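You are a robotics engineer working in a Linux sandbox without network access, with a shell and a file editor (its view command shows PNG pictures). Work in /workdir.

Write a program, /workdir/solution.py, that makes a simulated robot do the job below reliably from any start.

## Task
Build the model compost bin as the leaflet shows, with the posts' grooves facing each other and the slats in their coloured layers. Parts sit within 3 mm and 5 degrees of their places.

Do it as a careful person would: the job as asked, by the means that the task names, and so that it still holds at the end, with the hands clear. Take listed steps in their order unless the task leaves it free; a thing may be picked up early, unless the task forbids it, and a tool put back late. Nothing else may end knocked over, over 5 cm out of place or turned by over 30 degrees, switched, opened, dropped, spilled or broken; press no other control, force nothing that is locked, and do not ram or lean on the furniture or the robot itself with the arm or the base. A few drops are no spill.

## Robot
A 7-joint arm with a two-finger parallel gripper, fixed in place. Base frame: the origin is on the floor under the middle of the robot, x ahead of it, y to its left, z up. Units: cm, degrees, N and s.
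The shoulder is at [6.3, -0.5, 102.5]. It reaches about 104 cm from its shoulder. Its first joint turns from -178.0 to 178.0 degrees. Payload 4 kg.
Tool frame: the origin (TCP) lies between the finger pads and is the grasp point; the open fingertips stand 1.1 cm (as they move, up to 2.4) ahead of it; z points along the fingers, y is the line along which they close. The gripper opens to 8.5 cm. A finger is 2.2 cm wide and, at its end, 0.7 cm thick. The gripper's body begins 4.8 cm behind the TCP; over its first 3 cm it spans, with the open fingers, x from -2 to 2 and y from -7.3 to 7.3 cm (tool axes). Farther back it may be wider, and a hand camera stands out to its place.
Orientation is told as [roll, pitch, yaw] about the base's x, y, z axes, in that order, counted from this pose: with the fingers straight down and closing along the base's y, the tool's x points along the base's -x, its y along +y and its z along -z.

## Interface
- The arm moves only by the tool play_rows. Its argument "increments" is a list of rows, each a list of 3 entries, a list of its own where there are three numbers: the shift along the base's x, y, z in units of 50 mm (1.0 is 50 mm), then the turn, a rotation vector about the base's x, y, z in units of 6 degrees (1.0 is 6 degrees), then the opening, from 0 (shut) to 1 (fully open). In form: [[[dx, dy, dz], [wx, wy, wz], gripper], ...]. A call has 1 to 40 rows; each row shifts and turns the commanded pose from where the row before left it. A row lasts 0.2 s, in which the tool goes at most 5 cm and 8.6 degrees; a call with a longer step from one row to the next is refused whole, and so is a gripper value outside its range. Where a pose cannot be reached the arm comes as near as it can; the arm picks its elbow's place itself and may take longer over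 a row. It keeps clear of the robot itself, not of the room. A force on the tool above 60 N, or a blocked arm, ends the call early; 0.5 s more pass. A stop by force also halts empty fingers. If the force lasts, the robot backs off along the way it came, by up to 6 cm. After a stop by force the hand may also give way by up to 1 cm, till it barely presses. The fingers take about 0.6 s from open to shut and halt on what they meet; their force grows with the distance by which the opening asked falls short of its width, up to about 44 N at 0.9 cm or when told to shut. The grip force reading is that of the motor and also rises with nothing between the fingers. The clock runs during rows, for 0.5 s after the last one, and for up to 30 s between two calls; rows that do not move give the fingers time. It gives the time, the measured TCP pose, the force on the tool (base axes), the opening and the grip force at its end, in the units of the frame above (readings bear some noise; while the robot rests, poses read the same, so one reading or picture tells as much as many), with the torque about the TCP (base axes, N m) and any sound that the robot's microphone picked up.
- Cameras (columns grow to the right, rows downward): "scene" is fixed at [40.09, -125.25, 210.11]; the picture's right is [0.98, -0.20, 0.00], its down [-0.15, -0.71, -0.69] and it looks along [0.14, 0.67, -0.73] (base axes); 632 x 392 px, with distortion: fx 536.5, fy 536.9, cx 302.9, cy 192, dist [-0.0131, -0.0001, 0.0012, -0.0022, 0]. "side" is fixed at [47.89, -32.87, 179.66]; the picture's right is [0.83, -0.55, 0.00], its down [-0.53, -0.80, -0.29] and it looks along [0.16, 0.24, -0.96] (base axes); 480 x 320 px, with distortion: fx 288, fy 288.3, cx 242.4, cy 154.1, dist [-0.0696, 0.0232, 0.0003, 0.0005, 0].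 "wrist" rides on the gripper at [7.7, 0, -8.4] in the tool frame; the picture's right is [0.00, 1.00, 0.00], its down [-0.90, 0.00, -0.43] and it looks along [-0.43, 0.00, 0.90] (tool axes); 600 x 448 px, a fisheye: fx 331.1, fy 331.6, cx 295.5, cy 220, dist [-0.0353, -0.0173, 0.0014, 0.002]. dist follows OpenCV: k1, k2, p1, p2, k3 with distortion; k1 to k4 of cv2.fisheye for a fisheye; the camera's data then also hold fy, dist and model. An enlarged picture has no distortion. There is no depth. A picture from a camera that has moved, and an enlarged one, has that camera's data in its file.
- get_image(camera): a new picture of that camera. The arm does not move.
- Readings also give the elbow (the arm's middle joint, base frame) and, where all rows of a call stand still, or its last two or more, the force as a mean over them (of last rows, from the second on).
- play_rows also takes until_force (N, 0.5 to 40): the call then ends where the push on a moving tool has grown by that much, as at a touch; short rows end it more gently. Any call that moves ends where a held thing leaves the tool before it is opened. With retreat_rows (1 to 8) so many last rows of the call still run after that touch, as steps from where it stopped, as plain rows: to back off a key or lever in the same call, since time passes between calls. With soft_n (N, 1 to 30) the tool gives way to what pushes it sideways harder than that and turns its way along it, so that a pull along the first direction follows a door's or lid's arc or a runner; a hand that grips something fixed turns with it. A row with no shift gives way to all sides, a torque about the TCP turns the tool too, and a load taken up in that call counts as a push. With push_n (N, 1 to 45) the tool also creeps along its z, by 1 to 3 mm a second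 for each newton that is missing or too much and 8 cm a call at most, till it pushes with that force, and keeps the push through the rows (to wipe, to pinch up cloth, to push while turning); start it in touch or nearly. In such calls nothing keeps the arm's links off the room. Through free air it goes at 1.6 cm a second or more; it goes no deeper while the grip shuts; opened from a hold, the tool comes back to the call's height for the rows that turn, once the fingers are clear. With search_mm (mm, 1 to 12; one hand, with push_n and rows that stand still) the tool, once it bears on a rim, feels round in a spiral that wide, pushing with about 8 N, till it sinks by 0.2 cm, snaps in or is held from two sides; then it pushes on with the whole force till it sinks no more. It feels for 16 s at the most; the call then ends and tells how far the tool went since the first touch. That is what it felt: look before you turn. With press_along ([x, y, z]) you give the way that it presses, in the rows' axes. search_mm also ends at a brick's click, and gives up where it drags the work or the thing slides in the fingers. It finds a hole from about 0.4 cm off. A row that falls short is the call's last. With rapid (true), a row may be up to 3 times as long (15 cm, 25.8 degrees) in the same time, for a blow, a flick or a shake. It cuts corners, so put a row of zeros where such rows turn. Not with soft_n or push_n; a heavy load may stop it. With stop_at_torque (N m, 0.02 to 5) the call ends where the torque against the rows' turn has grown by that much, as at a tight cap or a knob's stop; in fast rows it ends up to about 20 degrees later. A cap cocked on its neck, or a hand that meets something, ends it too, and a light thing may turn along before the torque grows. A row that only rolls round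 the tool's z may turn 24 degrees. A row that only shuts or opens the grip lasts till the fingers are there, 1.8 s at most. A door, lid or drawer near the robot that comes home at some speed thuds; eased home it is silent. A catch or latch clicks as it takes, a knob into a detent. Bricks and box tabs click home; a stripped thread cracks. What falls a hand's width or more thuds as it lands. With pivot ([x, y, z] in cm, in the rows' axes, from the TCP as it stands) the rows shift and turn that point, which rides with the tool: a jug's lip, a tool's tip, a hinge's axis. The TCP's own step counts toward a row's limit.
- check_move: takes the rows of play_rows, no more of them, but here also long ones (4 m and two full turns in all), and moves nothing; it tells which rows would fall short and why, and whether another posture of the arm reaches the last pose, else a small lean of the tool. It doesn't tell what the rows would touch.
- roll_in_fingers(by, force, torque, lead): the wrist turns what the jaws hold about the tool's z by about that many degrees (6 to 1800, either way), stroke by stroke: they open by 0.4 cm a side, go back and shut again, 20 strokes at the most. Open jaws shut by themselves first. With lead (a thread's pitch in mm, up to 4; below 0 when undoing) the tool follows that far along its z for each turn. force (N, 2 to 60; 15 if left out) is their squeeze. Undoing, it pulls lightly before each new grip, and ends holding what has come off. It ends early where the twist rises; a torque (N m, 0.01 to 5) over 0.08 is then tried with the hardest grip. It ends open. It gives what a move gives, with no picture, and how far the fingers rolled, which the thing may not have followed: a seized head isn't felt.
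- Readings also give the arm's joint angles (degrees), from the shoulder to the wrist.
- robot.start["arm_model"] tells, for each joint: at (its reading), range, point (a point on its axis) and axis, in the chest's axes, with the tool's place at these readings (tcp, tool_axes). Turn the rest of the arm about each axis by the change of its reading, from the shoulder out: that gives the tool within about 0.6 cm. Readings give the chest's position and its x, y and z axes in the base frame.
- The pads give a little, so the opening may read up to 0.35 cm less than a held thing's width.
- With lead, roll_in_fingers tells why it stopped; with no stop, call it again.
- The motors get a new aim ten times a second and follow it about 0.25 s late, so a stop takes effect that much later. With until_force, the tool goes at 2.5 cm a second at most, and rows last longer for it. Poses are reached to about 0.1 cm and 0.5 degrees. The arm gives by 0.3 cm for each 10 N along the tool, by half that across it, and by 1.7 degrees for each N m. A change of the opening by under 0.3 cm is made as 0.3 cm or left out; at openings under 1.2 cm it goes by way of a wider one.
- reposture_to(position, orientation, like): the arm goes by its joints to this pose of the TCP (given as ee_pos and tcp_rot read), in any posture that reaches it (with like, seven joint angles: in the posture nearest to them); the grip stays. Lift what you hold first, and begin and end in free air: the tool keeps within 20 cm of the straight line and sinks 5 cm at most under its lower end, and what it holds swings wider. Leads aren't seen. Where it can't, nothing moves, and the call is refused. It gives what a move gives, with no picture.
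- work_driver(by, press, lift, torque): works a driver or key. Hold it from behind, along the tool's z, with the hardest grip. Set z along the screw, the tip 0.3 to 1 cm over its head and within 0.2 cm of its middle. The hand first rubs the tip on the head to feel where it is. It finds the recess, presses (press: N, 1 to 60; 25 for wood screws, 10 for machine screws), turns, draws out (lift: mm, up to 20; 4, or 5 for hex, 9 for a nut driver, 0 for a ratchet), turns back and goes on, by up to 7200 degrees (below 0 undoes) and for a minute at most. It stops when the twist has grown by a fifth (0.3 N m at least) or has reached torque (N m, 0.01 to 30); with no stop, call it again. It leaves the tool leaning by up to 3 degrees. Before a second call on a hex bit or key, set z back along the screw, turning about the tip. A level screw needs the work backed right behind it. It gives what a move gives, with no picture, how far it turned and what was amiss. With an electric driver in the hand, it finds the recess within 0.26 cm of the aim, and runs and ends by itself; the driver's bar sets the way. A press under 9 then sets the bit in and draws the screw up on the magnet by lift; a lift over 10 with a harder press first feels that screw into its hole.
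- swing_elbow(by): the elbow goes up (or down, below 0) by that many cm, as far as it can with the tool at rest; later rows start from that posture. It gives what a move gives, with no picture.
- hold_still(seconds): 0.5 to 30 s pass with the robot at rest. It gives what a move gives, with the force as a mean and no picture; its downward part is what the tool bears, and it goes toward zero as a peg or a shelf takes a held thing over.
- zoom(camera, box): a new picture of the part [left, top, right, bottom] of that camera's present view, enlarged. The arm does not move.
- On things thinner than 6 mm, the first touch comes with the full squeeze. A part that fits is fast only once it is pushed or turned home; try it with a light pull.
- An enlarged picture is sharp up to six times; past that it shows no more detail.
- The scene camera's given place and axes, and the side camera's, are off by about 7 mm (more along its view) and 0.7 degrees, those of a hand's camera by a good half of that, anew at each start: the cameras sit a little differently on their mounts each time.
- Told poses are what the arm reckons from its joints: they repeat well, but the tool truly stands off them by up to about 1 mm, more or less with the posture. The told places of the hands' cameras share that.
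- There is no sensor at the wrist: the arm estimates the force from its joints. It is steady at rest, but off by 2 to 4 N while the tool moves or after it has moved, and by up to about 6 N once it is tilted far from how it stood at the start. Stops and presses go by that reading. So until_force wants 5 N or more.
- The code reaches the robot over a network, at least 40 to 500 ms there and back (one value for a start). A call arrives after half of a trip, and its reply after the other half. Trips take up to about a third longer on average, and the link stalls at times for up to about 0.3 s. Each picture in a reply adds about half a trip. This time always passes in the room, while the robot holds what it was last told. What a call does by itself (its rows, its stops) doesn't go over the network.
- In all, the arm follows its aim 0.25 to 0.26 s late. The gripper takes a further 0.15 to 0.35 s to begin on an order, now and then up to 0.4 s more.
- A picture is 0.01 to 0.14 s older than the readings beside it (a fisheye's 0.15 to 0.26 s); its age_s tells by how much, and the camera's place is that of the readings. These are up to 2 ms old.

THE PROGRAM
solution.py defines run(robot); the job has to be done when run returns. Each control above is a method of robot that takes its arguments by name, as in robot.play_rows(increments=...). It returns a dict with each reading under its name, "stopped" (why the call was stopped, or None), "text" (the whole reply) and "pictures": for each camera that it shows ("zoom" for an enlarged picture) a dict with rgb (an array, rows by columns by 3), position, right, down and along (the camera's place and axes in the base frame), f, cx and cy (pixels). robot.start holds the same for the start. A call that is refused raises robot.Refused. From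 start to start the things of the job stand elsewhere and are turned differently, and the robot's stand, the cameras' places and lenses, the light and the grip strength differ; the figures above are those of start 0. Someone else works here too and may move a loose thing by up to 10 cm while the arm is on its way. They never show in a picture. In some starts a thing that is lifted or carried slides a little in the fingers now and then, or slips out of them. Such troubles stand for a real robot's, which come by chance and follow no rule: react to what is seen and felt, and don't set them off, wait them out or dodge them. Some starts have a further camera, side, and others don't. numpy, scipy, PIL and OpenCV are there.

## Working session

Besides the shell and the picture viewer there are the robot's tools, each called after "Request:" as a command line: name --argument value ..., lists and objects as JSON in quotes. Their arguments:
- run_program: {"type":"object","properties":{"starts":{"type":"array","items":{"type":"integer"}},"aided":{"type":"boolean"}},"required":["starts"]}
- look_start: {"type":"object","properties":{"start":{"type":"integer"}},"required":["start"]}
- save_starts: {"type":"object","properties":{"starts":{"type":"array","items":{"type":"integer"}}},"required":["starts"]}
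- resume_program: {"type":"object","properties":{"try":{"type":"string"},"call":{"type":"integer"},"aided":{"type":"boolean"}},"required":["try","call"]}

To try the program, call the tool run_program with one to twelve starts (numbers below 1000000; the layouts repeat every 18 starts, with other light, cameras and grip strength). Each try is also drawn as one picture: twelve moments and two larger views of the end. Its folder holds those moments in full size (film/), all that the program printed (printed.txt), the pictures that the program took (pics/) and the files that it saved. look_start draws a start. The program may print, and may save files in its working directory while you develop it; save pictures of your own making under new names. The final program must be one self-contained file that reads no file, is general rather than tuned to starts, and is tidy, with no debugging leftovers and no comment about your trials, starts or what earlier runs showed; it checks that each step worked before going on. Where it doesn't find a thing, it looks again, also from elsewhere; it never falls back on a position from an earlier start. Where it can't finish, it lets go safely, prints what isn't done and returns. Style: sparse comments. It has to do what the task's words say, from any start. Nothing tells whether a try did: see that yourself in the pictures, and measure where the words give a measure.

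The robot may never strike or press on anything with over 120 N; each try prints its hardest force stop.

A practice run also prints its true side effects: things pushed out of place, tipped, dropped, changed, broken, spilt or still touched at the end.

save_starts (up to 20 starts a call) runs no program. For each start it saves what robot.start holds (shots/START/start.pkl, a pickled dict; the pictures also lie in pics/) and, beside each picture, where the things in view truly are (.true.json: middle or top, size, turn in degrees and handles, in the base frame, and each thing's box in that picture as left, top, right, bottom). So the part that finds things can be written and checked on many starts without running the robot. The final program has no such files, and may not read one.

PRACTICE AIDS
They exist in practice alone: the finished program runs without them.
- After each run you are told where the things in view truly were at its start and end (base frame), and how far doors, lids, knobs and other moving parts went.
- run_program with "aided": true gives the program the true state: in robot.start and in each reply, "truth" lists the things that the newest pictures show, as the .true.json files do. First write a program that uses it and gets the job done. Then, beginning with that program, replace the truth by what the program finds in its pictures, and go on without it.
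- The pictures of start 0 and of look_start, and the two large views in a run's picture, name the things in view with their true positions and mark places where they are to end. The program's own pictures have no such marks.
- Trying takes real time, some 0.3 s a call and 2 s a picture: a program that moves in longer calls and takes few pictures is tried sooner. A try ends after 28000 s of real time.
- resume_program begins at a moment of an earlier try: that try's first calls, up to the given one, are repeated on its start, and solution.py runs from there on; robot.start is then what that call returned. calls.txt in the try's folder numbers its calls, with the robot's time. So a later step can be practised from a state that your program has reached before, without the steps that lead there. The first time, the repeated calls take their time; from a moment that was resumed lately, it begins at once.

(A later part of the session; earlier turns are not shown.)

```bash
cd /workdir && cat src/e_plan.py src/d_arm.py
```

```text
# ---------------------------------------------------------------- grasps and paths

class Part:
    """A thing in pose T; `hints` are poses to try first if it gets lost."""

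    def __init__(self, kind, T, colour=None):
        self.kind, self.shape, self.T, self.colour, self.hints = kind, SHAPES[kind], T, colour, []
        self.name = '%s %s' % (colour, kind) if colour else kind
        self.material = colour or ('post' if kind == 'holder' else kind)

    def solids(self, grow=0.0):
        return placed(self.T, self.shape.solids, grow)

    @property
    def skin(self):
        return carry(self.T, self.shape.skin)

    @property
    def middle(self):
        return carry(self.T, self.shape.middle)

    @property
    def upright(self):
        return slant(self.T[:3, 2]) < 8


def backed(T, by):
    return shifted(T, -by * T[:3, 2])


def resting(shape, axes):
    """The pose with these axes that has the shape on the ground, its middle over the origin."""
    T = turned(axes) @ pose(-shape.middle)
    return raised(T, -carry(T, shape.skin)[:, 2].min())


def about_middle(kind, turns):
    middle = SHAPES[kind].middle
    return np.array([pose(middle, R) @ pose(-middle) for R in turns])


def yaws(n):
    return np.array([turned(rz(360 * k / n)) for k in range(n)])


# Turns that bring each part onto itself.
TWINS = {'post': yaws(1), 'tube': yaws(24), 'lid': yaws(4), 'thermometer': yaws(24),
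         'slat': about_middle('slat', [rz(0), rz(180), rx(180), ry(180)])}
# A tool pose in the frame of a part; the fields may be arrays.
Grasp = namedtuple('Grasp', 'G width cost')
PLAY, BACK_OFF = 1.4, 5.0


def family(width, headings, leans, contacts, frames=yaws(1)):
    """Grasps through contacts given as point, depth between the fingers and cost."""
    return [Grasp(F @ backed(pose(point, attitude(heading, lean)), fingertip(width) - depth), width, cost)
            for F in frames for heading in headings for lean in leans for point, depth, cost in contacts]


def grasps_of(kind):
    all_round = range(0, 360, 15)
    if kind in ('post', 'tube'):
        length, width, headings, step = (POST_H, 2.4, all_round[::6], 5) if kind == 'post' else (TUBE_H, 2.2, all_round, 10)
        grasps = family(width, headings, range(-120, 121, step), [
            ([0, 0, length - down], depth, 0.4 * (3 - depth) + 0.2 * (down - 1.5))
            for down in (1.5, 4.5) for depth in (3.0, 1.0, 0.3, -0.3)])
    elif kind == 'slat':
        grasps = family(0.6, (0, 180), range(-65, 66, 5), [
            ([x, 0, SLAT_H - down], 1.0, (x / 2.5) ** 2 + cost)
            for x in np.arange(-4, 4.1, 0.5) for down, cost in ((0.8, 0), (0.5, 0.3), (0.2, 0.6), (-0.25, 8))], TWINS[kind][::2])
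        for lean in range(-70, 71, 5):
            grasps += family(SLAT_H, (0, 180), [lean], [
                ([x, 0, 1.1 * abs(np.sin(np.radians(lean))) - reach], 0.0, (x / 4) ** 2 + 1.5 - reach)
                for x in range(-4, 5, 2) for reach in (0.15, 0.7, 1.4)], TWINS[kind][::2] @ pose(SLAT_H / 2 * UP, rx(90)))
    elif kind == 'lid':
        grasps = family(4.4, all_round, range(-20, 21, 5), [([0, 0, LID_H + up], 1.0, up - 1.3) for up in (1.35, 1.55, 1.75)])
    else:
        stem_in_view = [*range(-48, 7, 6), *range(72, 121, 6)]
        grasps = family(2 * DIAL_R, all_round, stem_in_view, [([0, 0, z], 1.0, 2 * z - 1.2) for z in (0.6, 1.0, 1.3)])
        grasps += family(2 * STEM_R, all_round, range(82, 181, 7), [
            ([0, 0, z], depth, 2 + 4 * (1 - depth) ** 2) for z in (-1.7, -2.4, -3.5, -4.7, -5.9) for depth in (0.0, 0.3, 0.8)])
    return Grasp(*map(np.array, zip(*grasps)))


GRASPS = {kind: grasps_of(kind) for kind in TWINS}


def effort(T, rise):
    """Cost of working in these tool poses and above them; the camera sees worse from below."""
    lean = 180 - slant(T[..., :3, 2])
    cost = (lean / 35) ** 2 * np.where(T[..., 2, 0] > -0.02, 1, 2.5) + 4 * np.log1p((T[..., 2, 1] / 0.3) ** 2)
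    able = lean < 75
    cost[able] += strain(T[able]) + 0.5 * strain(raised(T[able], rise))
    return np.where(able, cost, np.inf)


def cramped(world, poses, width):
    gap = 0.6
    for T in poses:
        gap = world.gap(carry(T, hand_skin(width)), gap)
        if gap < 0.12:
            return np.inf
    return 3 * ((0.6 - gap) / 0.45) ** 2


def best_transfer(T, lift, grasps, goals, extras, drop, pick_world, place_world, bound):
    """Cost, grasp and goal's index of the cheapest way for a part from T to a goal. With T None it is already held."""
    costs = grasps.cost + (0 if T is None else effort(T @ grasps.G, lift))
    usable = np.flatnonzero(costs < bound)
    costs = costs[usable] + [effort(goal @ grasps.G[usable], drop + 1.5) + extra for goal, extra in zip(goals, extras)]
    best, picks, tried = None, {}, 0
    for option in np.argsort(costs, None):
        cost, index, k = costs.flat[option], option // len(usable), usable[option % len(usable)]
        if cost >= bound or tried > 1500:
            break
        G, width = grasps.G[k], grasps.width[k]
        if k not in picks:
            picks[k] = 0 if T is None else cramped(
                pick_world, [backed(T @ G, d) for d in (0, 1, 2.5, BACK_OFF)] + [raised(T @ G, lift)], width + PLAY)
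        cost += picks[k]
        if cost < bound:
            tried += 1
            cost += cramped(place_world, [raised(goals[index] @ G, h) for h in np.linspace(0, drop + 1, 5)], width + 0.8)
        if cost < bound:
            bound, best = cost, (cost, Grasp(G, width, 0.0), index)
    return best


def lifted(T, height):
    """The pose at a greater height, drawn towards the robot if it would be out of reach."""
    T = raised(T, max(0.0, height - T[2, 3]))
    inward = unit((SHOULDER - T[:3, 3]) * [1, 1, 0])
    return next((S for d in range(0, 16) for S in [shifted(T, d * inward)] if strain(S) < np.inf), None)


def line(*poses):
    out = []
    for A, B in zip(poses, poses[1:]):
        shift, turn = difference(A, B)
        out += [between(A, B, s) for s in np.linspace(0, 1, int(max(norm(shift) / 1.5, norm(turn) / 4.5)) + 2)[1:]]
    return out


def clear(path, body, world, margin):
    return all(world.gap(carry(T, body), 2.0) >= margin for T in path)


def hop(start, goal, body, world, margin):
    """A direct way to a pose nearby."""
    shift, turn = difference(start, goal)
    if norm(shift[:2]) < 9 and norm(turn) < 35:
        for path in ([goal], [raised(start, max(0, shift[2])), raised(goal, max(0, -shift[2])), goal]):
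            if clear(line(start, *path), body, world, margin) and strain(np.array(path)).max() < np.inf:
                return path
    return None


def high_route(start, goal, body, world, margin, ceiling):
    """Poses that lead the body (points in the tool's frame) over everything."""
    for extra in (0, 3, 6, 10):
        a, b = (lifted(T, ceiling + extra + T[2, 3] - carry(T, body)[:, 2].min()) for T in (start, goal))
        if a is None or b is None:
            continue
        qa, qb = joints_for(a), joints_for(b)
        n = int(max(norm(a[:3, 3] - b[:3, 3]) / 3.3, np.abs(qb - qa).max() / 5.5, norm(difference(a, b)[1]) / 6)) + 1
        swing = [tool_for(q) for q in np.linspace(qa, qb, n + 1)]
        if clear(swing, body, world, 1.5) and clear(line(start, a) + line(b, goal), body, world, margin):
            return swing + [goal]
    return None


def cheapest_walk(cost, height, ends):
    """Lattice nodes (turn, x, y) of the cheapest way between two of them."""
    cost[:, [0, -1]] = cost[:, :, [0, -1]] = np.inf
    strides = np.array(cost.strides) // cost.itemsize
    steps = np.array([(1, 0, 0), (0, 1, 0), (0, 0, 1), (0, 1, 1), (0, 1, -1)])
    a = np.flatnonzero(cost < np.inf)[:, None].repeat(len(steps), 1)
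    b = np.minimum(a + steps @ strides, cost.size - 1)
    weight = (norm(steps, axis=1) + np.abs(height.flat[a] - height.flat[b])) * (cost.flat[a] + cost.flat[b])
    edge = weight < np.inf
    first, last = ends @ strides
    onward = dijkstra(sparse.csr_matrix((weight[edge], (a[edge], b[edge])), (cost.size,) * 2), False, last, True)[1]
    walk = [first]
    while onward[walk[-1]] >= 0:
        walk.append(onward[walk[-1]])
    return np.unravel_index(walk, cost.shape) if walk[-1] == last else None


def low_route(start, goal, body, world, margin, load, hazard):
    """Poses that keep a load close over what it passes, and away from bad places to fall."""
    qa, qb = joints_for(start), joints_for(goal)
    if np.isnan(qa + qb).any():
        return None
    n = int(max(np.abs(qb - qa)[4:].max(), norm(difference(start, goal)[1])) / 12) + 1
    ground = GROUND[::round(1 / CELL), ::round(1 / CELL)]
    origins = ground.reshape(-1, 3) + 200 * UP
    relief = 200 - Solids(placed(np.eye(4), world.solids, 1.8)).hit(origins, -UP).reshape(ground.shape[:2])
    ends = np.round([T[:2, 3] - ground[0, 0, :2] for T in (start, goal)]).astype(int)
    corner = np.maximum(ends.min(0) - 22, 0)
    xs, ys = (np.arange(a, b) for a, b in zip(corner, np.minimum(ends.max(0) + 23, relief.shape)))
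    heights, costs = [], []
    for q in np.linspace(qa, qb, n + 1):
        R = tool_for(q)[:3, :3]
        points = body @ R.T
        points = points[np.argsort(points[:, 2])]
        cells, lowest = np.unique(np.round(points[:, :2]).astype(int), axis=0, return_index=True)
        heights.append(np.max([relief.take(xs + x, 0, mode='clip').take(ys + y, 1, mode='clip') - z
                               for (x, y), z in zip(cells, points[lowest, 2])], 0))
        T = np.tile(turned(R), (len(xs), len(ys), 1, 1))
        T[..., :3, 3] = ground[np.ix_(xs, ys)] + heights[-1][..., None] * UP
        fall = heights[-1] + (load @ R[2]).min() - TABLE
        costs.append(1 + (fall / 5) ** 2 + hazard(T[..., :3, 3] + R @ load.mean(0)) + strain(T))
    walk = cheapest_walk(np.array(costs), np.array(heights), np.c_[[0, n], ends - corner])
    if walk is None:
        return None
    turn, x, y = ndimage.gaussian_filter1d(np.array(walk, float), 1.5, mode='nearest')
    z = ndimage.maximum_filter1d(np.array(heights)[walk], 5)
    places = np.c_[x, y, z] + [*corner + ground[0, 0, :2], 0]
    path = [pose(p, tool_for(qa + (qb - qa) * k / n)[:3, :3]) for p, k in zip(places[1:-1:2], turn[1:-1:2])]
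    path = [raised(start, max(0, z[0] - start[2, 3])), *path, raised(goal, max(0, z[-1] - goal[2, 3])), goal]
    return path if clear(line(start, *path), body, world, min(margin, 0.7)) else None


# ---------------------------------------------------------------- the arm

SHOULDER = np.array([6.0, 0.0, 102.48])
UPPER_ARM, FOREARM, HAND_LENGTH, FULL_OPENING = 42.07, 31.44, 30.95, 8.5
FINGERS_DOWN = np.diag([-1.0, 1.0, -1.0])


class Trouble(Exception):
    """A step did not go as planned."""


def attitude(heading, lean=0.0):
    """Tool axes with the camera's side towards `heading` and the fingers leaning that way."""
    return rz(heading + 180) @ FINGERS_DOWN @ ry(lean)


def joints_for(T):
    """Joint angles with the elbow straight above the arm; NaN for poses out of range."""
    def corner(a, b, opposite):
        return np.degrees(np.arccos(np.clip((a * a + b * b - opposite ** 2) / (2 * a * b), -1, 1)))

    w = T[..., :3, 3] - HAND_LENGTH * T[..., :3, 2] - SHOULDER
    d, outward = norm(w, axis=-1), unit(w * [1, 1, 0])
    j2, j4 = slant(w) - corner(d, UPPER_ARM, FOREARM), 180 - corner(UPPER_ARM, FOREARM, d)
    pitch = np.radians(j2 + j4)[..., None]
    fore, across = np.sin(pitch) * outward + np.cos(pitch) * UP, np.cross(UP, outward)
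    M = np.stack([np.cross(across, fore), across, fore], -2) @ T[..., :3, :3] * [-1, -1, 1]
    j5, j6, j7 = -bearing(M[..., 2]), slant(M[..., 2]), -bearing(M[..., 2, :] * [-1, 1, 0])
    valid = (36 < d) & (d < 73) & (w[..., 0] > 10) & (np.abs(j5) < 90) & (15 < j6) & (j6 < 113) & (np.abs(j7) < 168)
    return np.where(valid[..., None], np.stack([bearing(w), j2, 0 * d, j4, j5, j6, j7], -1), np.nan)


def tool_for(q):
    fore = rz(q[0]) @ ry(q[1] + q[3])
    R = fore @ rz(-q[4]) @ ry(q[5]) @ rz(180 - q[6])
    return pose(SHOULDER + UPPER_ARM * (rz(q[0]) @ ry(q[1]))[:, 2] + FOREARM * fore[:, 2] + HAND_LENGTH * R[:, 2], R)


def strain(T):
    """Cost of poses near the ends of the arm's range, infinite beyond them."""
    elbow, wrist, roll = np.moveaxis(joints_for(T)[..., [3, 5, 6]], -1, 0)
    excess = (32 - elbow) / 14, (np.abs(roll) - 140) / 25, (wrist - 100) / 10, (35 - wrist) / 15
    return np.where(np.isnan(elbow), np.inf, (np.maximum(0, excess) ** 2).sum(0))


def fingertip(width):
    return np.sqrt(5.715 ** 2 - (width / 2 - 0.55) ** 2) - 3.29


def link(a, b, radius, half_x):
    a, b = np.array([0, *a]), np.array([0, *b])
    return pose((a + b) / 2, rx(bearing((b - a)[1:]))), np.array([half_x, norm(b - a) / 2 + 0.6 * radius, radius]), False


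def hand_solids(width):
    y, z, k = width / 2, fingertip(width), width / FULL_OPENING
    knuckle = (5.6 + 1.0 * k, -6.5 - 2.0 * k)
    finger = [block((-1.1, 1.1), (y, y + 0.75), (z - 1.3, z)), block((-1.1, 1.1), (y, y + 1.4), (z - 4.0, z - 1.3)),
              link((y + 0.8, z - 4.7), (y + 2.5, z - 5.1), 0.75, 1.4), link((y + 2.5, z - 5.1), knuckle, 0.75, 1.35),
              link((1.3, -8.4), (y + 0.7, z - 5.3), 0.6, 1.95), link((3.0, -9.0), knuckle, 0.75, 1.35)]
    body = [block((-3.1, 3.1), (-4.2, 4.2), (-10.2, -7.8)), block((-5.35, -3), (-1.65, 1.65), (-12.1, -8.4)),
            rod(3.75, (-14.2, -10.2)), rod(4.7, (-31, -14.2)), block((3.3, 7.7), (-4.5, 4.5), (-16.3, -14.2))]
    return finger + placed(turned(rz(180)), finger) + body


# The camera itself, and the space between the knuckles that it sees through.
SEE_THROUGH = [(pose([8.2, 0, -9.95], ry(-25.5)), np.array([1.3, 1.6, 1.3]), False), block((-2, 2), (-2.3, 2.3), (-7.8, -4.8))]
HAND_SKINS = {}


def hand_skin(width):
    key = round(width, 1)
    if key not in HAND_SKINS:
        solids = hand_solids(key) + SEE_THROUGH
        HAND_SKINS[key] = np.concatenate([skin([s], 0.7 if s[0][2, 3] > -7.5 else 1.5) for s in solids])
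    return HAND_SKINS[key]


class Arm:
    """Moves the tool; `aim` is the commanded pose and `tool` the measured one."""

    def __init__(self, robot):
        self.robot = robot
        self.opening, self.loaded = FULL_OPENING, False
        self.read(robot.start)
        self.aim = self.tool

    def read(self, reply):
        R = Rotation.from_euler('xyz', reply['tcp_rot'], degrees=True).as_matrix()
        self.tool = pose(reply['ee_pos'], R @ FINGERS_DOWN)
        self.width, self.force = reply['grip_width'], np.array(reply['force'])
        self.joints, self.stopped = np.array(reply['joint angles']), reply['stopped']
        self.reply = reply  #DBG

    def check_hold(self):
        if self.loaded and (self.width < 0.1 or 'left the tool' in (self.stopped or '')):
            self.aim = self.tool
            raise Trouble('a part slipped out of the fingers')

    def follow(self, path, pace=4.0, **options):
        """Goes through the poses at `pace` cm a row; returns False if something stopped it."""
        rows, grip = [], self.opening / FULL_OPENING
        for A, B in zip([self.aim] + path, path + path[-1:] * 2):
            shift, turn = difference(A, B)
            n = int(max(norm(shift) / pace, norm(turn) / np.clip(3 * pace, 3.6, 8))) + 1
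            rows += [[(shift / n / 5).tolist(), (turn / n / 6).tolist(), grip]] * n
        rows.append([[0, 0, 0], [0, 0, 0], grip])
        for k in range(0, len(rows), 40):
            self.read(self.robot.play_rows(increments=rows[k:k + 40], **options))
            note_reply(self.reply)  #DBG
            self.check_hold()
            if self.stopped:
                self.aim = self.tool
                return False
        self.aim = path[-1]
        return True

    def move(self, *path, pace=4.0):
        """A move through free air."""
        for _ in range(3):
            if not self.follow(list(path), pace):
                raise Trouble('the arm was stopped: %s' % self.stopped)
            shift, turn = difference(self.aim, self.tool)
            if norm(shift) < 0.16 and norm(turn) < 0.8:
                return
            log('   off', shift, turn, self.joints)  #DBG
            self.aim, path = self.tool, path[-1:]
        if norm(shift) > 0.5 or norm(turn) > 2:
            raise Trouble('the arm fell short of its goal')

    def settle(self, goal, points, tolerance):
        """Moves end a little off, by chance: steps aside and back till the points are over their marks."""
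        wanted = carry(goal, points)
        for k in range(20):
            miss, limit = (carry(self.tool, points) - wanted) * [1, 1, 0], tolerance * (1 + k / 15)
            if norm(miss, axis=1).max() < limit:
                break
            if norm(miss - miss.mean(0), axis=1).max() > 0.7 * limit:
                aim = pose(self.aim[:3, 3], rz(0.3 * difference(self.tool, goal)[1][2]) @ self.aim[:3, :3])
                aside = pose(aim[:3, 3], rz((2.4 + k % 3 * 0.4) * (-1) ** k) @ aim[:3, :3])
            else:
                aim = shifted(self.aim, -0.4 * miss.mean(0))
                aside = shifted(aim, rz(137 * k) @ [0.5, 0, 0])
            if not self.follow([aside, aside, aim]):
                raise Trouble('the arm was stopped: %s' % self.stopped)
        log('   settled', k, '%.3f' % norm(miss, axis=1).max())  #DBG

    def set_opening(self, opening):
        self.opening, self.loaded = float(np.clip(opening, 0, FULL_OPENING)), False
        self.follow([self.aim] * 2)

    def raise_elbow(self):
        if abs(self.joints[2]) > 28:
            log('   elbow', self.joints)  #DBG
            self.read(self.robot.swing_elbow(by=30))

    def reposture(self, T):
        angles = Rotation.from_matrix(T[:3, :3] @ FINGERS_DOWN).as_euler('xyz', degrees=True)
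        self.read(self.robot.reposture_to(position=T[:3, 3].tolist(), orientation=angles.tolist(), like=joints_for(T).tolist()))
        self.aim = self.tool
```

```bash
cd /workdir && cat t7.py off.py && cat t4.py && cat src/z_dbg.py
```

```text
# plan on from the last saved state of a run
from t3 import *
sol.log=lambda *a: None if 'adopted' in a[0] else print(*a)
for run in sys.argv[1:]:
    d=load(run); j=bare(d); st=d['states'][max(d['states'])]
    unpack_state(j,st); j.rescues=0
    for p in j.fixtures: p.T=p.T.copy(); p.T[2,3]=75.2
    fallen=[p for p in j.loose if p.kind=='slat' and (not p.upright or not any(over(f,p.middle) for f in j.fixtures if f.kind=='rack'))]
    for p in fallen:
        if not p.upright: p.T=shifted(resting(p.shape,rz(bearing(p.T[:3,0]))@rx(90)),[*p.middle[:2],j.floor(p.middle)])
    print('#',run,[(p.name,p.middle) for p in fallen]); t=time.time()
    simulate(j,8,until=fallen[0] if fallen else None); print(time.time()-t)
from sol import *
import sol,glob,pickle,types
def load(run):
    d=pickle.load(open(f'/workdir/runs/{run}/dbg.pkl','rb'))
    files=[f for f in sorted(glob.glob(f'/workdir/runs/{run}/pics/*.png'),key=lambda f:int(f.split('/')[-1].split('_')[0])) if not f.split('/')[-1].startswith('000')]
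    assert len(files)==len(d['shots']),(len(files),len(d['shots']))
    white=next(iter(d['states'].values()))['white'] if d['states'] else d.get('white')
    def view(k):
        shot,tool,width=d['shots'][k][:3]
        v=View(dict(shot,rgb=cv2.imread(files[k])[:,:,::-1].copy()),d['mount'],placed(tool,hand_solids(width),0.1),white)
        v.tool=tool; v.width=width
        return v
    d['view']=view; d['files']=files; d['white']=white
    return d
def bare(d,survey=0):
    j=Job.__new__(Job); j.mount=d['mount']; j.camera=d['camera']; j.calibrated=True; j.white=d['white']
    j.base=None; j.fixtures=[]; j.loose=[]; j.built={}; j.held=j.grip=None; j.homes=[]; j.lost={}; j.unsure=False; j.failed_grasps=[]; j.rescues=3
    j.arm=types.SimpleNamespace(reply=dict(time_s=0),width=0); j.robot=types.SimpleNamespace(last={})
    for kind,col,T in (d['surveys'][survey] if isinstance(survey,int) else survey):
        p=Part(kind,T,col)
        if kind=='base': j.base=p
        elif kind in('rack','tray','holder'): j.fixtures.append(p)
        else: j.loose.append(p)
    for part, board in itertools.product(j.loose, j.fixtures):
        if part.kind in RECESSES and part.upright and board.kind in FLAT and over(board, part.middle):
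            j.homes.append((RECESSES[part.kind], board.kind, inv(board.T) @ raised(part.T, SLOT_DEPTH)))
    return j
DBG['dir']='/workdir/view'
# offline coverage of fallen parts
from t3 import *
run,kind,n=sys.argv[1],sys.argv[2],int(sys.argv[3])
d=load(run); rng=np.random.default_rng(int(sys.argv[4]) if len(sys.argv)>4 else 0)
lines=[]
sol.log=lambda *a: None if 'adopted' in a[0] else lines.append(' '.join(str(x) for x in a))
for k in range(n):
    j=bare(d)
    stage={'post':0,'tube':1,'slat':2+rng.integers(3)}[kind]
    finish(j,stage)
    name=label(STAGES[stage][0])
    for key in STAGES[stage][:rng.integers(len(STAGES[stage]))]:
        p=[p for p in j.loose if p.name==name][0]; j.loose.remove(p); p.T=j.site(key).goal(); j.built[key]=p
    part=[p for p in j.loose if p.name==name][0]
    home=part.middle
    while True:
        s=rng.random(); xy=home*(1-s)+j.base.T[:3,3]*s+rng.normal(0,6,3)
        T=shifted(resting(part.shape,rz(rng.uniform(0,360))@LYING[kind]),[xy[0],xy[1],j.floor(xy)])
        if j.world(part).gap(carry(T,part.shape.skin))>-0.02: break
    part.T=T; lines.clear(); t=time.time()
    r=simulate(j,10,until=part)
    print('#',k,'stage',stage,'built',len(j.built),(part.middle*0+xy-j.base.T[:3,3])[:2],'heading %.0f'%bearing(T[:3,0 if kind=='slat' else 2]),'steps',r,'OK' if part not in j.loose else 'FAIL','%.0fs'%(time.time()-t))
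    for l in lines: print('     ',l[:l.index(' t 0')])


def overlay(v, items, sc=1):
    im = cv2.resize(v.rgb, None, fx=sc, fy=sc, interpolation=cv2.INTER_CUBIC)
    for shape, T, others, col in items:
        for a, b in (v.project(carry(T, v.visible(shape, T, others))) + 0.5) * sc - 0.5:
            a, b = a + 0.2 * (b - a), b + 0.2 * (a - b)
            cv2.line(im, tuple((a * 16).astype(int)), tuple((b * 16).astype(int)), col, 1, cv2.LINE_AA, 4)
    return np.ascontiguousarray(im[::-1, ::-1, ::-1])


import os, pickle, time
np.set_printoptions(precision=2, suppress=True, linewidth=200)
DBG = dict(n=0, lines=[], shots=[], t0=time.time(), dir='.')


RESUME = None
DBG['calls'] = 0


class Counted:
    def __init__(self, robot):
        self.robot, self.start, self.Refused, self.last = robot, robot.start, robot.Refused, None

    def __getattr__(self, name):
        def call(**k):
            t = time.time()
            self.last = getattr(self.robot, name)(**k)
            DBG['calls'] += 1
            DBG['wait'] = DBG.get('wait', 0) + time.time() - t
            return self.last
        return call


def start_log(robot):
    DBG.update(n=0, lines=[], shots=[], grips=[], states={}, t0=time.time(), calls=0)
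    return Counted(robot)


def save_state(job):
    def pack(p):
        return (p.kind, p.colour, p.T)
    if job.base and not job.held:
        DBG['states'][DBG['calls']] = dict(base=pack(job.base), fixtures=list(map(pack, job.fixtures)), loose=list(map(pack, job.loose)),
                                           built={k: pack(p) for k, p in job.built.items()}, homes=list(job.homes), mount=job.mount, white=job.white)


def unpack_state(job, st):
    def part(t):
        return Part(t[0], t[2], t[1])
    job.base, job.fixtures, job.loose = part(st['base']), list(map(part, st['fixtures'])), list(map(part, st['loose']))
    job.built = {k: part(t) for k, t in st['built'].items()}
    job.homes, job.mount, job.white, job.calibrated = st['homes'], st['mount'], st['white'], True


def restore(job):
    if RESUME is None:
        return
    import base64
    st, stale = pickle.loads(base64.b64decode(RESUME))
    unpack_state(job, st)
    job.arm.opening = job.arm.width
    job.unsure = stale


def keep_grip(part, T, sigma, pads, found, scene):
    truth = [t for t in (scene.robot.last.get('truth') or []) if norm(np.array(t.get('centre', t.get('middle', [0, 0, 0]))) - carry(T, part.shape.middle)) < 2.5]
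    DBG['grips'].append(dict(shot=len(DBG['shots']) - 1, kind=part.kind, T=T, sigma=sigma, pads=pads, found=found, truth=truth))
    if truth:
        c = np.array(truth[0].get('centre', truth[0].get('middle')))
        log('     truth - prior', pads[:3, :3].T @ (c - carry(T, part.shape.middle)), 'truth - found', pads[:3, :3].T @ (c - carry(found, part.shape.middle)), {k: v for k, v in truth[0].items() if k not in ('name', 'centre', 'box', 'middle')})


def log(*a):
    DBG['lines'].append(' '.join(str(x) for x in a))
    with open(DBG['dir'] + '/log.txt', 'a') as f:
        f.write(DBG['lines'][-1] + '\n')


def keep_shot(shot, scene):
    DBG['shots'].append(({k: v for k, v in shot.items() if k != 'rgb'}, scene.arm.tool, scene.arm.width))


def show(tag, views, shape, T0, T, others, share, frame=None, always=False):
    if not always and (len(views) > 3 or views and views[0].fisheye is not None):
        log('  (%s share %.2f)' % (tag, share), T[:3, 3], '%.1f' % bearing(T[:3, 0]))
        return
    DBG['n'] += 1
    d = np.array(difference(T0, T))
    if frame is not None:
        M = inv(frame) @ T @ inv(T0) @ frame
        d = np.array(difference(np.eye(4), M))
    log('  [%03d] %s share %.2f' % (DBG['n'], tag, share), 'shot', len(DBG['shots']), T[:3, 3], '%.1f' % bearing(T[:3, 0]), 'moved', d.ravel())
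    if views:
        im = np.hstack([overlay(v, [(shape, T, others, (255, 0, 0))]) for v in views])
        cv2.putText(im, '%03d %s %.2f' % (DBG['n'], tag, share), (4, 18), 0, 0.6, (255, 0, 255), 2)
        cv2.imwrite(DBG['dir'] + '/f%03d.jpg' % DBG['n'], im, [1, 88])


def show_all(scene, views):
    DBG['n'] += 1
    ims = [overlay(v, [(p.shape, p.T, scene.screens(p), (255, 0, 0)) for p in scene.parts()]) for v in views]
    ims = [cv2.copyMakeBorder(im, 0, 600 - im.shape[0], 0, 600 - im.shape[1], 0) for im in ims]
    ims += [ims[0] * 0] * (-len(ims) % 4)
    cv2.imwrite(DBG['dir'] + '/f%03d.jpg' % DBG['n'], np.vstack([np.hstack(ims[k:k + 4]) for k in range(0, len(ims), 4)]), [1, 88])
    log('  [%03d] survey' % DBG['n'], sorted(p.name for p in scene.parts()), 'real %.0f' % (time.time() - DBG['t0']))
    DBG.setdefault('surveys', []).append([(p.kind, p.colour, p.T) for p in scene.parts()])


def note_reply(reply):
    extra = [l for l in reply['text'].splitlines() if any(w in l.lower() for w in ('sound', 'thud', 'click', 'short', 'left the', 'slid', 'slip'))]
    if reply['stopped'] or extra:
        log('   !! t %.1f' % reply['time_s'], reply['stopped'], extra)


def end_log(job):
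    pickle.dump(dict(shots=DBG['shots'], mount=job.mount, camera=job.camera, surveys=DBG.get('surveys'), grips=DBG['grips'], states=DBG['states'], lumps=DBG.get('lumps'), white=job.white), open('dbg.pkl', 'wb'))
    print('built', len(job.built), 'real %.0f s' % (time.time() - DBG['t0']), 'waiting %.0f' % DBG['wait'], 'sim', job.arm.reply['time_s'], 'pics', len(DBG['shots']))


def pack_scene(job):
    return [(p.kind, p.colour, p.T) for p in job.parts()]


def truth_of(job):
    return job.robot.last.get('truth') or []


def true_place(job, part, T):
    c = carry(T, part.shape.middle)
    near = [t for t in truth_of(job) if part.kind in t.get('name', '')]
    if not near:
        return ''
    t = min(near, key=lambda t: norm(np.array(t.get('centre', t.get('middle'))) - c))
    return 'truth - found %s %s' % (np.array(t.get('centre', t.get('middle'))) - c, {k: v for k, v in t.items() if k not in ('centre', 'box', 'middle')})


def note_lump(job, part, views, votes, centre, found):
    log('   lump', part.name, centre, 'shots', len(DBG['shots']) - len(views), len(DBG['shots']), found and (found[0], found[1][2]))
    DBG.setdefault('lumps', []).append(dict(shots=list(range(len(DBG['shots']) - len(views), len(DBG['shots']))), kind=part.kind, colour=part.colour,
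                                            T=part.T, hints=list(part.hints), centre=centre, scene=pack_scene(job), truth=truth_of(job)))


def note_move(job, part, move):
    if isinstance(move, Drag):
        log('== drag', part.name, part.middle, move.shift, 'lean %.0f' % (180 - slant(move.at[:3, 2])), 'heading %.0f' % bearing(move.at[:3, 0]), move.at[:3, 3],
            't', job.arm.reply['time_s'], 'real %.0f' % (time.time() - DBG['t0']), 'call', DBG['calls'])
    elif move:
        cost, grasp, goal, site = move
        at = job.arm.tool if job.held else part.T @ grasp.G
        log('==', site.key or 'rest z%.0f %s' % (slant(goal[:3, 2]), goal[:2, 3]), part.name, part.middle, 'z%.0f' % slant(part.T[:3, 2]), 'cost %.1f' % cost,
            'leans %.0f %.0f' % tuple((180 - slant(T[:3, 2])) * np.sign(T[2, 0] + 0.001) for T in (at, goal @ grasp.G)), 'w %.1f' % grasp.width, grasp.G[:3, 3],
            't', job.arm.reply['time_s'], 'real %.0f' % (time.time() - DBG['t0']), 'call', DBG['calls'])


DROPS = {}


def note_path(job, path):
    """Practice harness: lets go of the load somewhere along chosen carries."""
    if not job.held or len(path) < 4:
        return
    low = [carry(T, job.load())[:, 2].min() - TABLE for T in path]
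    log('   carry', len(path), 'heights %.1f %.1f %.1f' % (min(low), np.median(low), max(low)))
    seed = int(abs(job.robot.start['ee_pos'][0] * 1000 + job.mount[0] * 1e6))
    rng = DBG.setdefault('rng', np.random.default_rng(seed))
    name = job.held.kind
    if job.held.upright and rng.random() < DROPS.get(name, 0) and DBG.get('dropped', 0) < DROPS.get('most', 99):
        DBG['dropped'] = DBG.get('dropped', 0) + 1
        k = int(rng.integers(1, len(path) + 1))
        arm = job.arm
        rows = []
        for A, B in zip([arm.aim] + path[:k], path[:k]):
            shift, turn = difference(A, B)
            n = int(max(norm(shift) / 3.0, norm(turn) / 8)) + 1
            rows += [[(shift / n / 5).tolist(), (turn / n / 6).tolist(), 0.0]] * n
        for r in range(max(0, len(rows) - 2), len(rows)):
            rows[r] = rows[r][:2] + [min(1.0, (arm.width + 1.5) / FULL_OPENING)]
        rows += [[[0, 0, 0], [0, 0, 0], rows[-1][2]]] * 4 + [[[0, 0, 0], [0, 0, 0], 0.0]] * 5
        for r in range(0, len(rows), 40):
            arm.read(job.robot.play_rows(increments=rows[r:r + 40]))
        arm.aim = arm.tool
        log('   HARNESS dropped the', job.held.name, 'at', k, 'of', len(path), arm.tool[:3, 3], 'height %.1f' % low[k - 1])
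        raise Trouble('harness drop')
```

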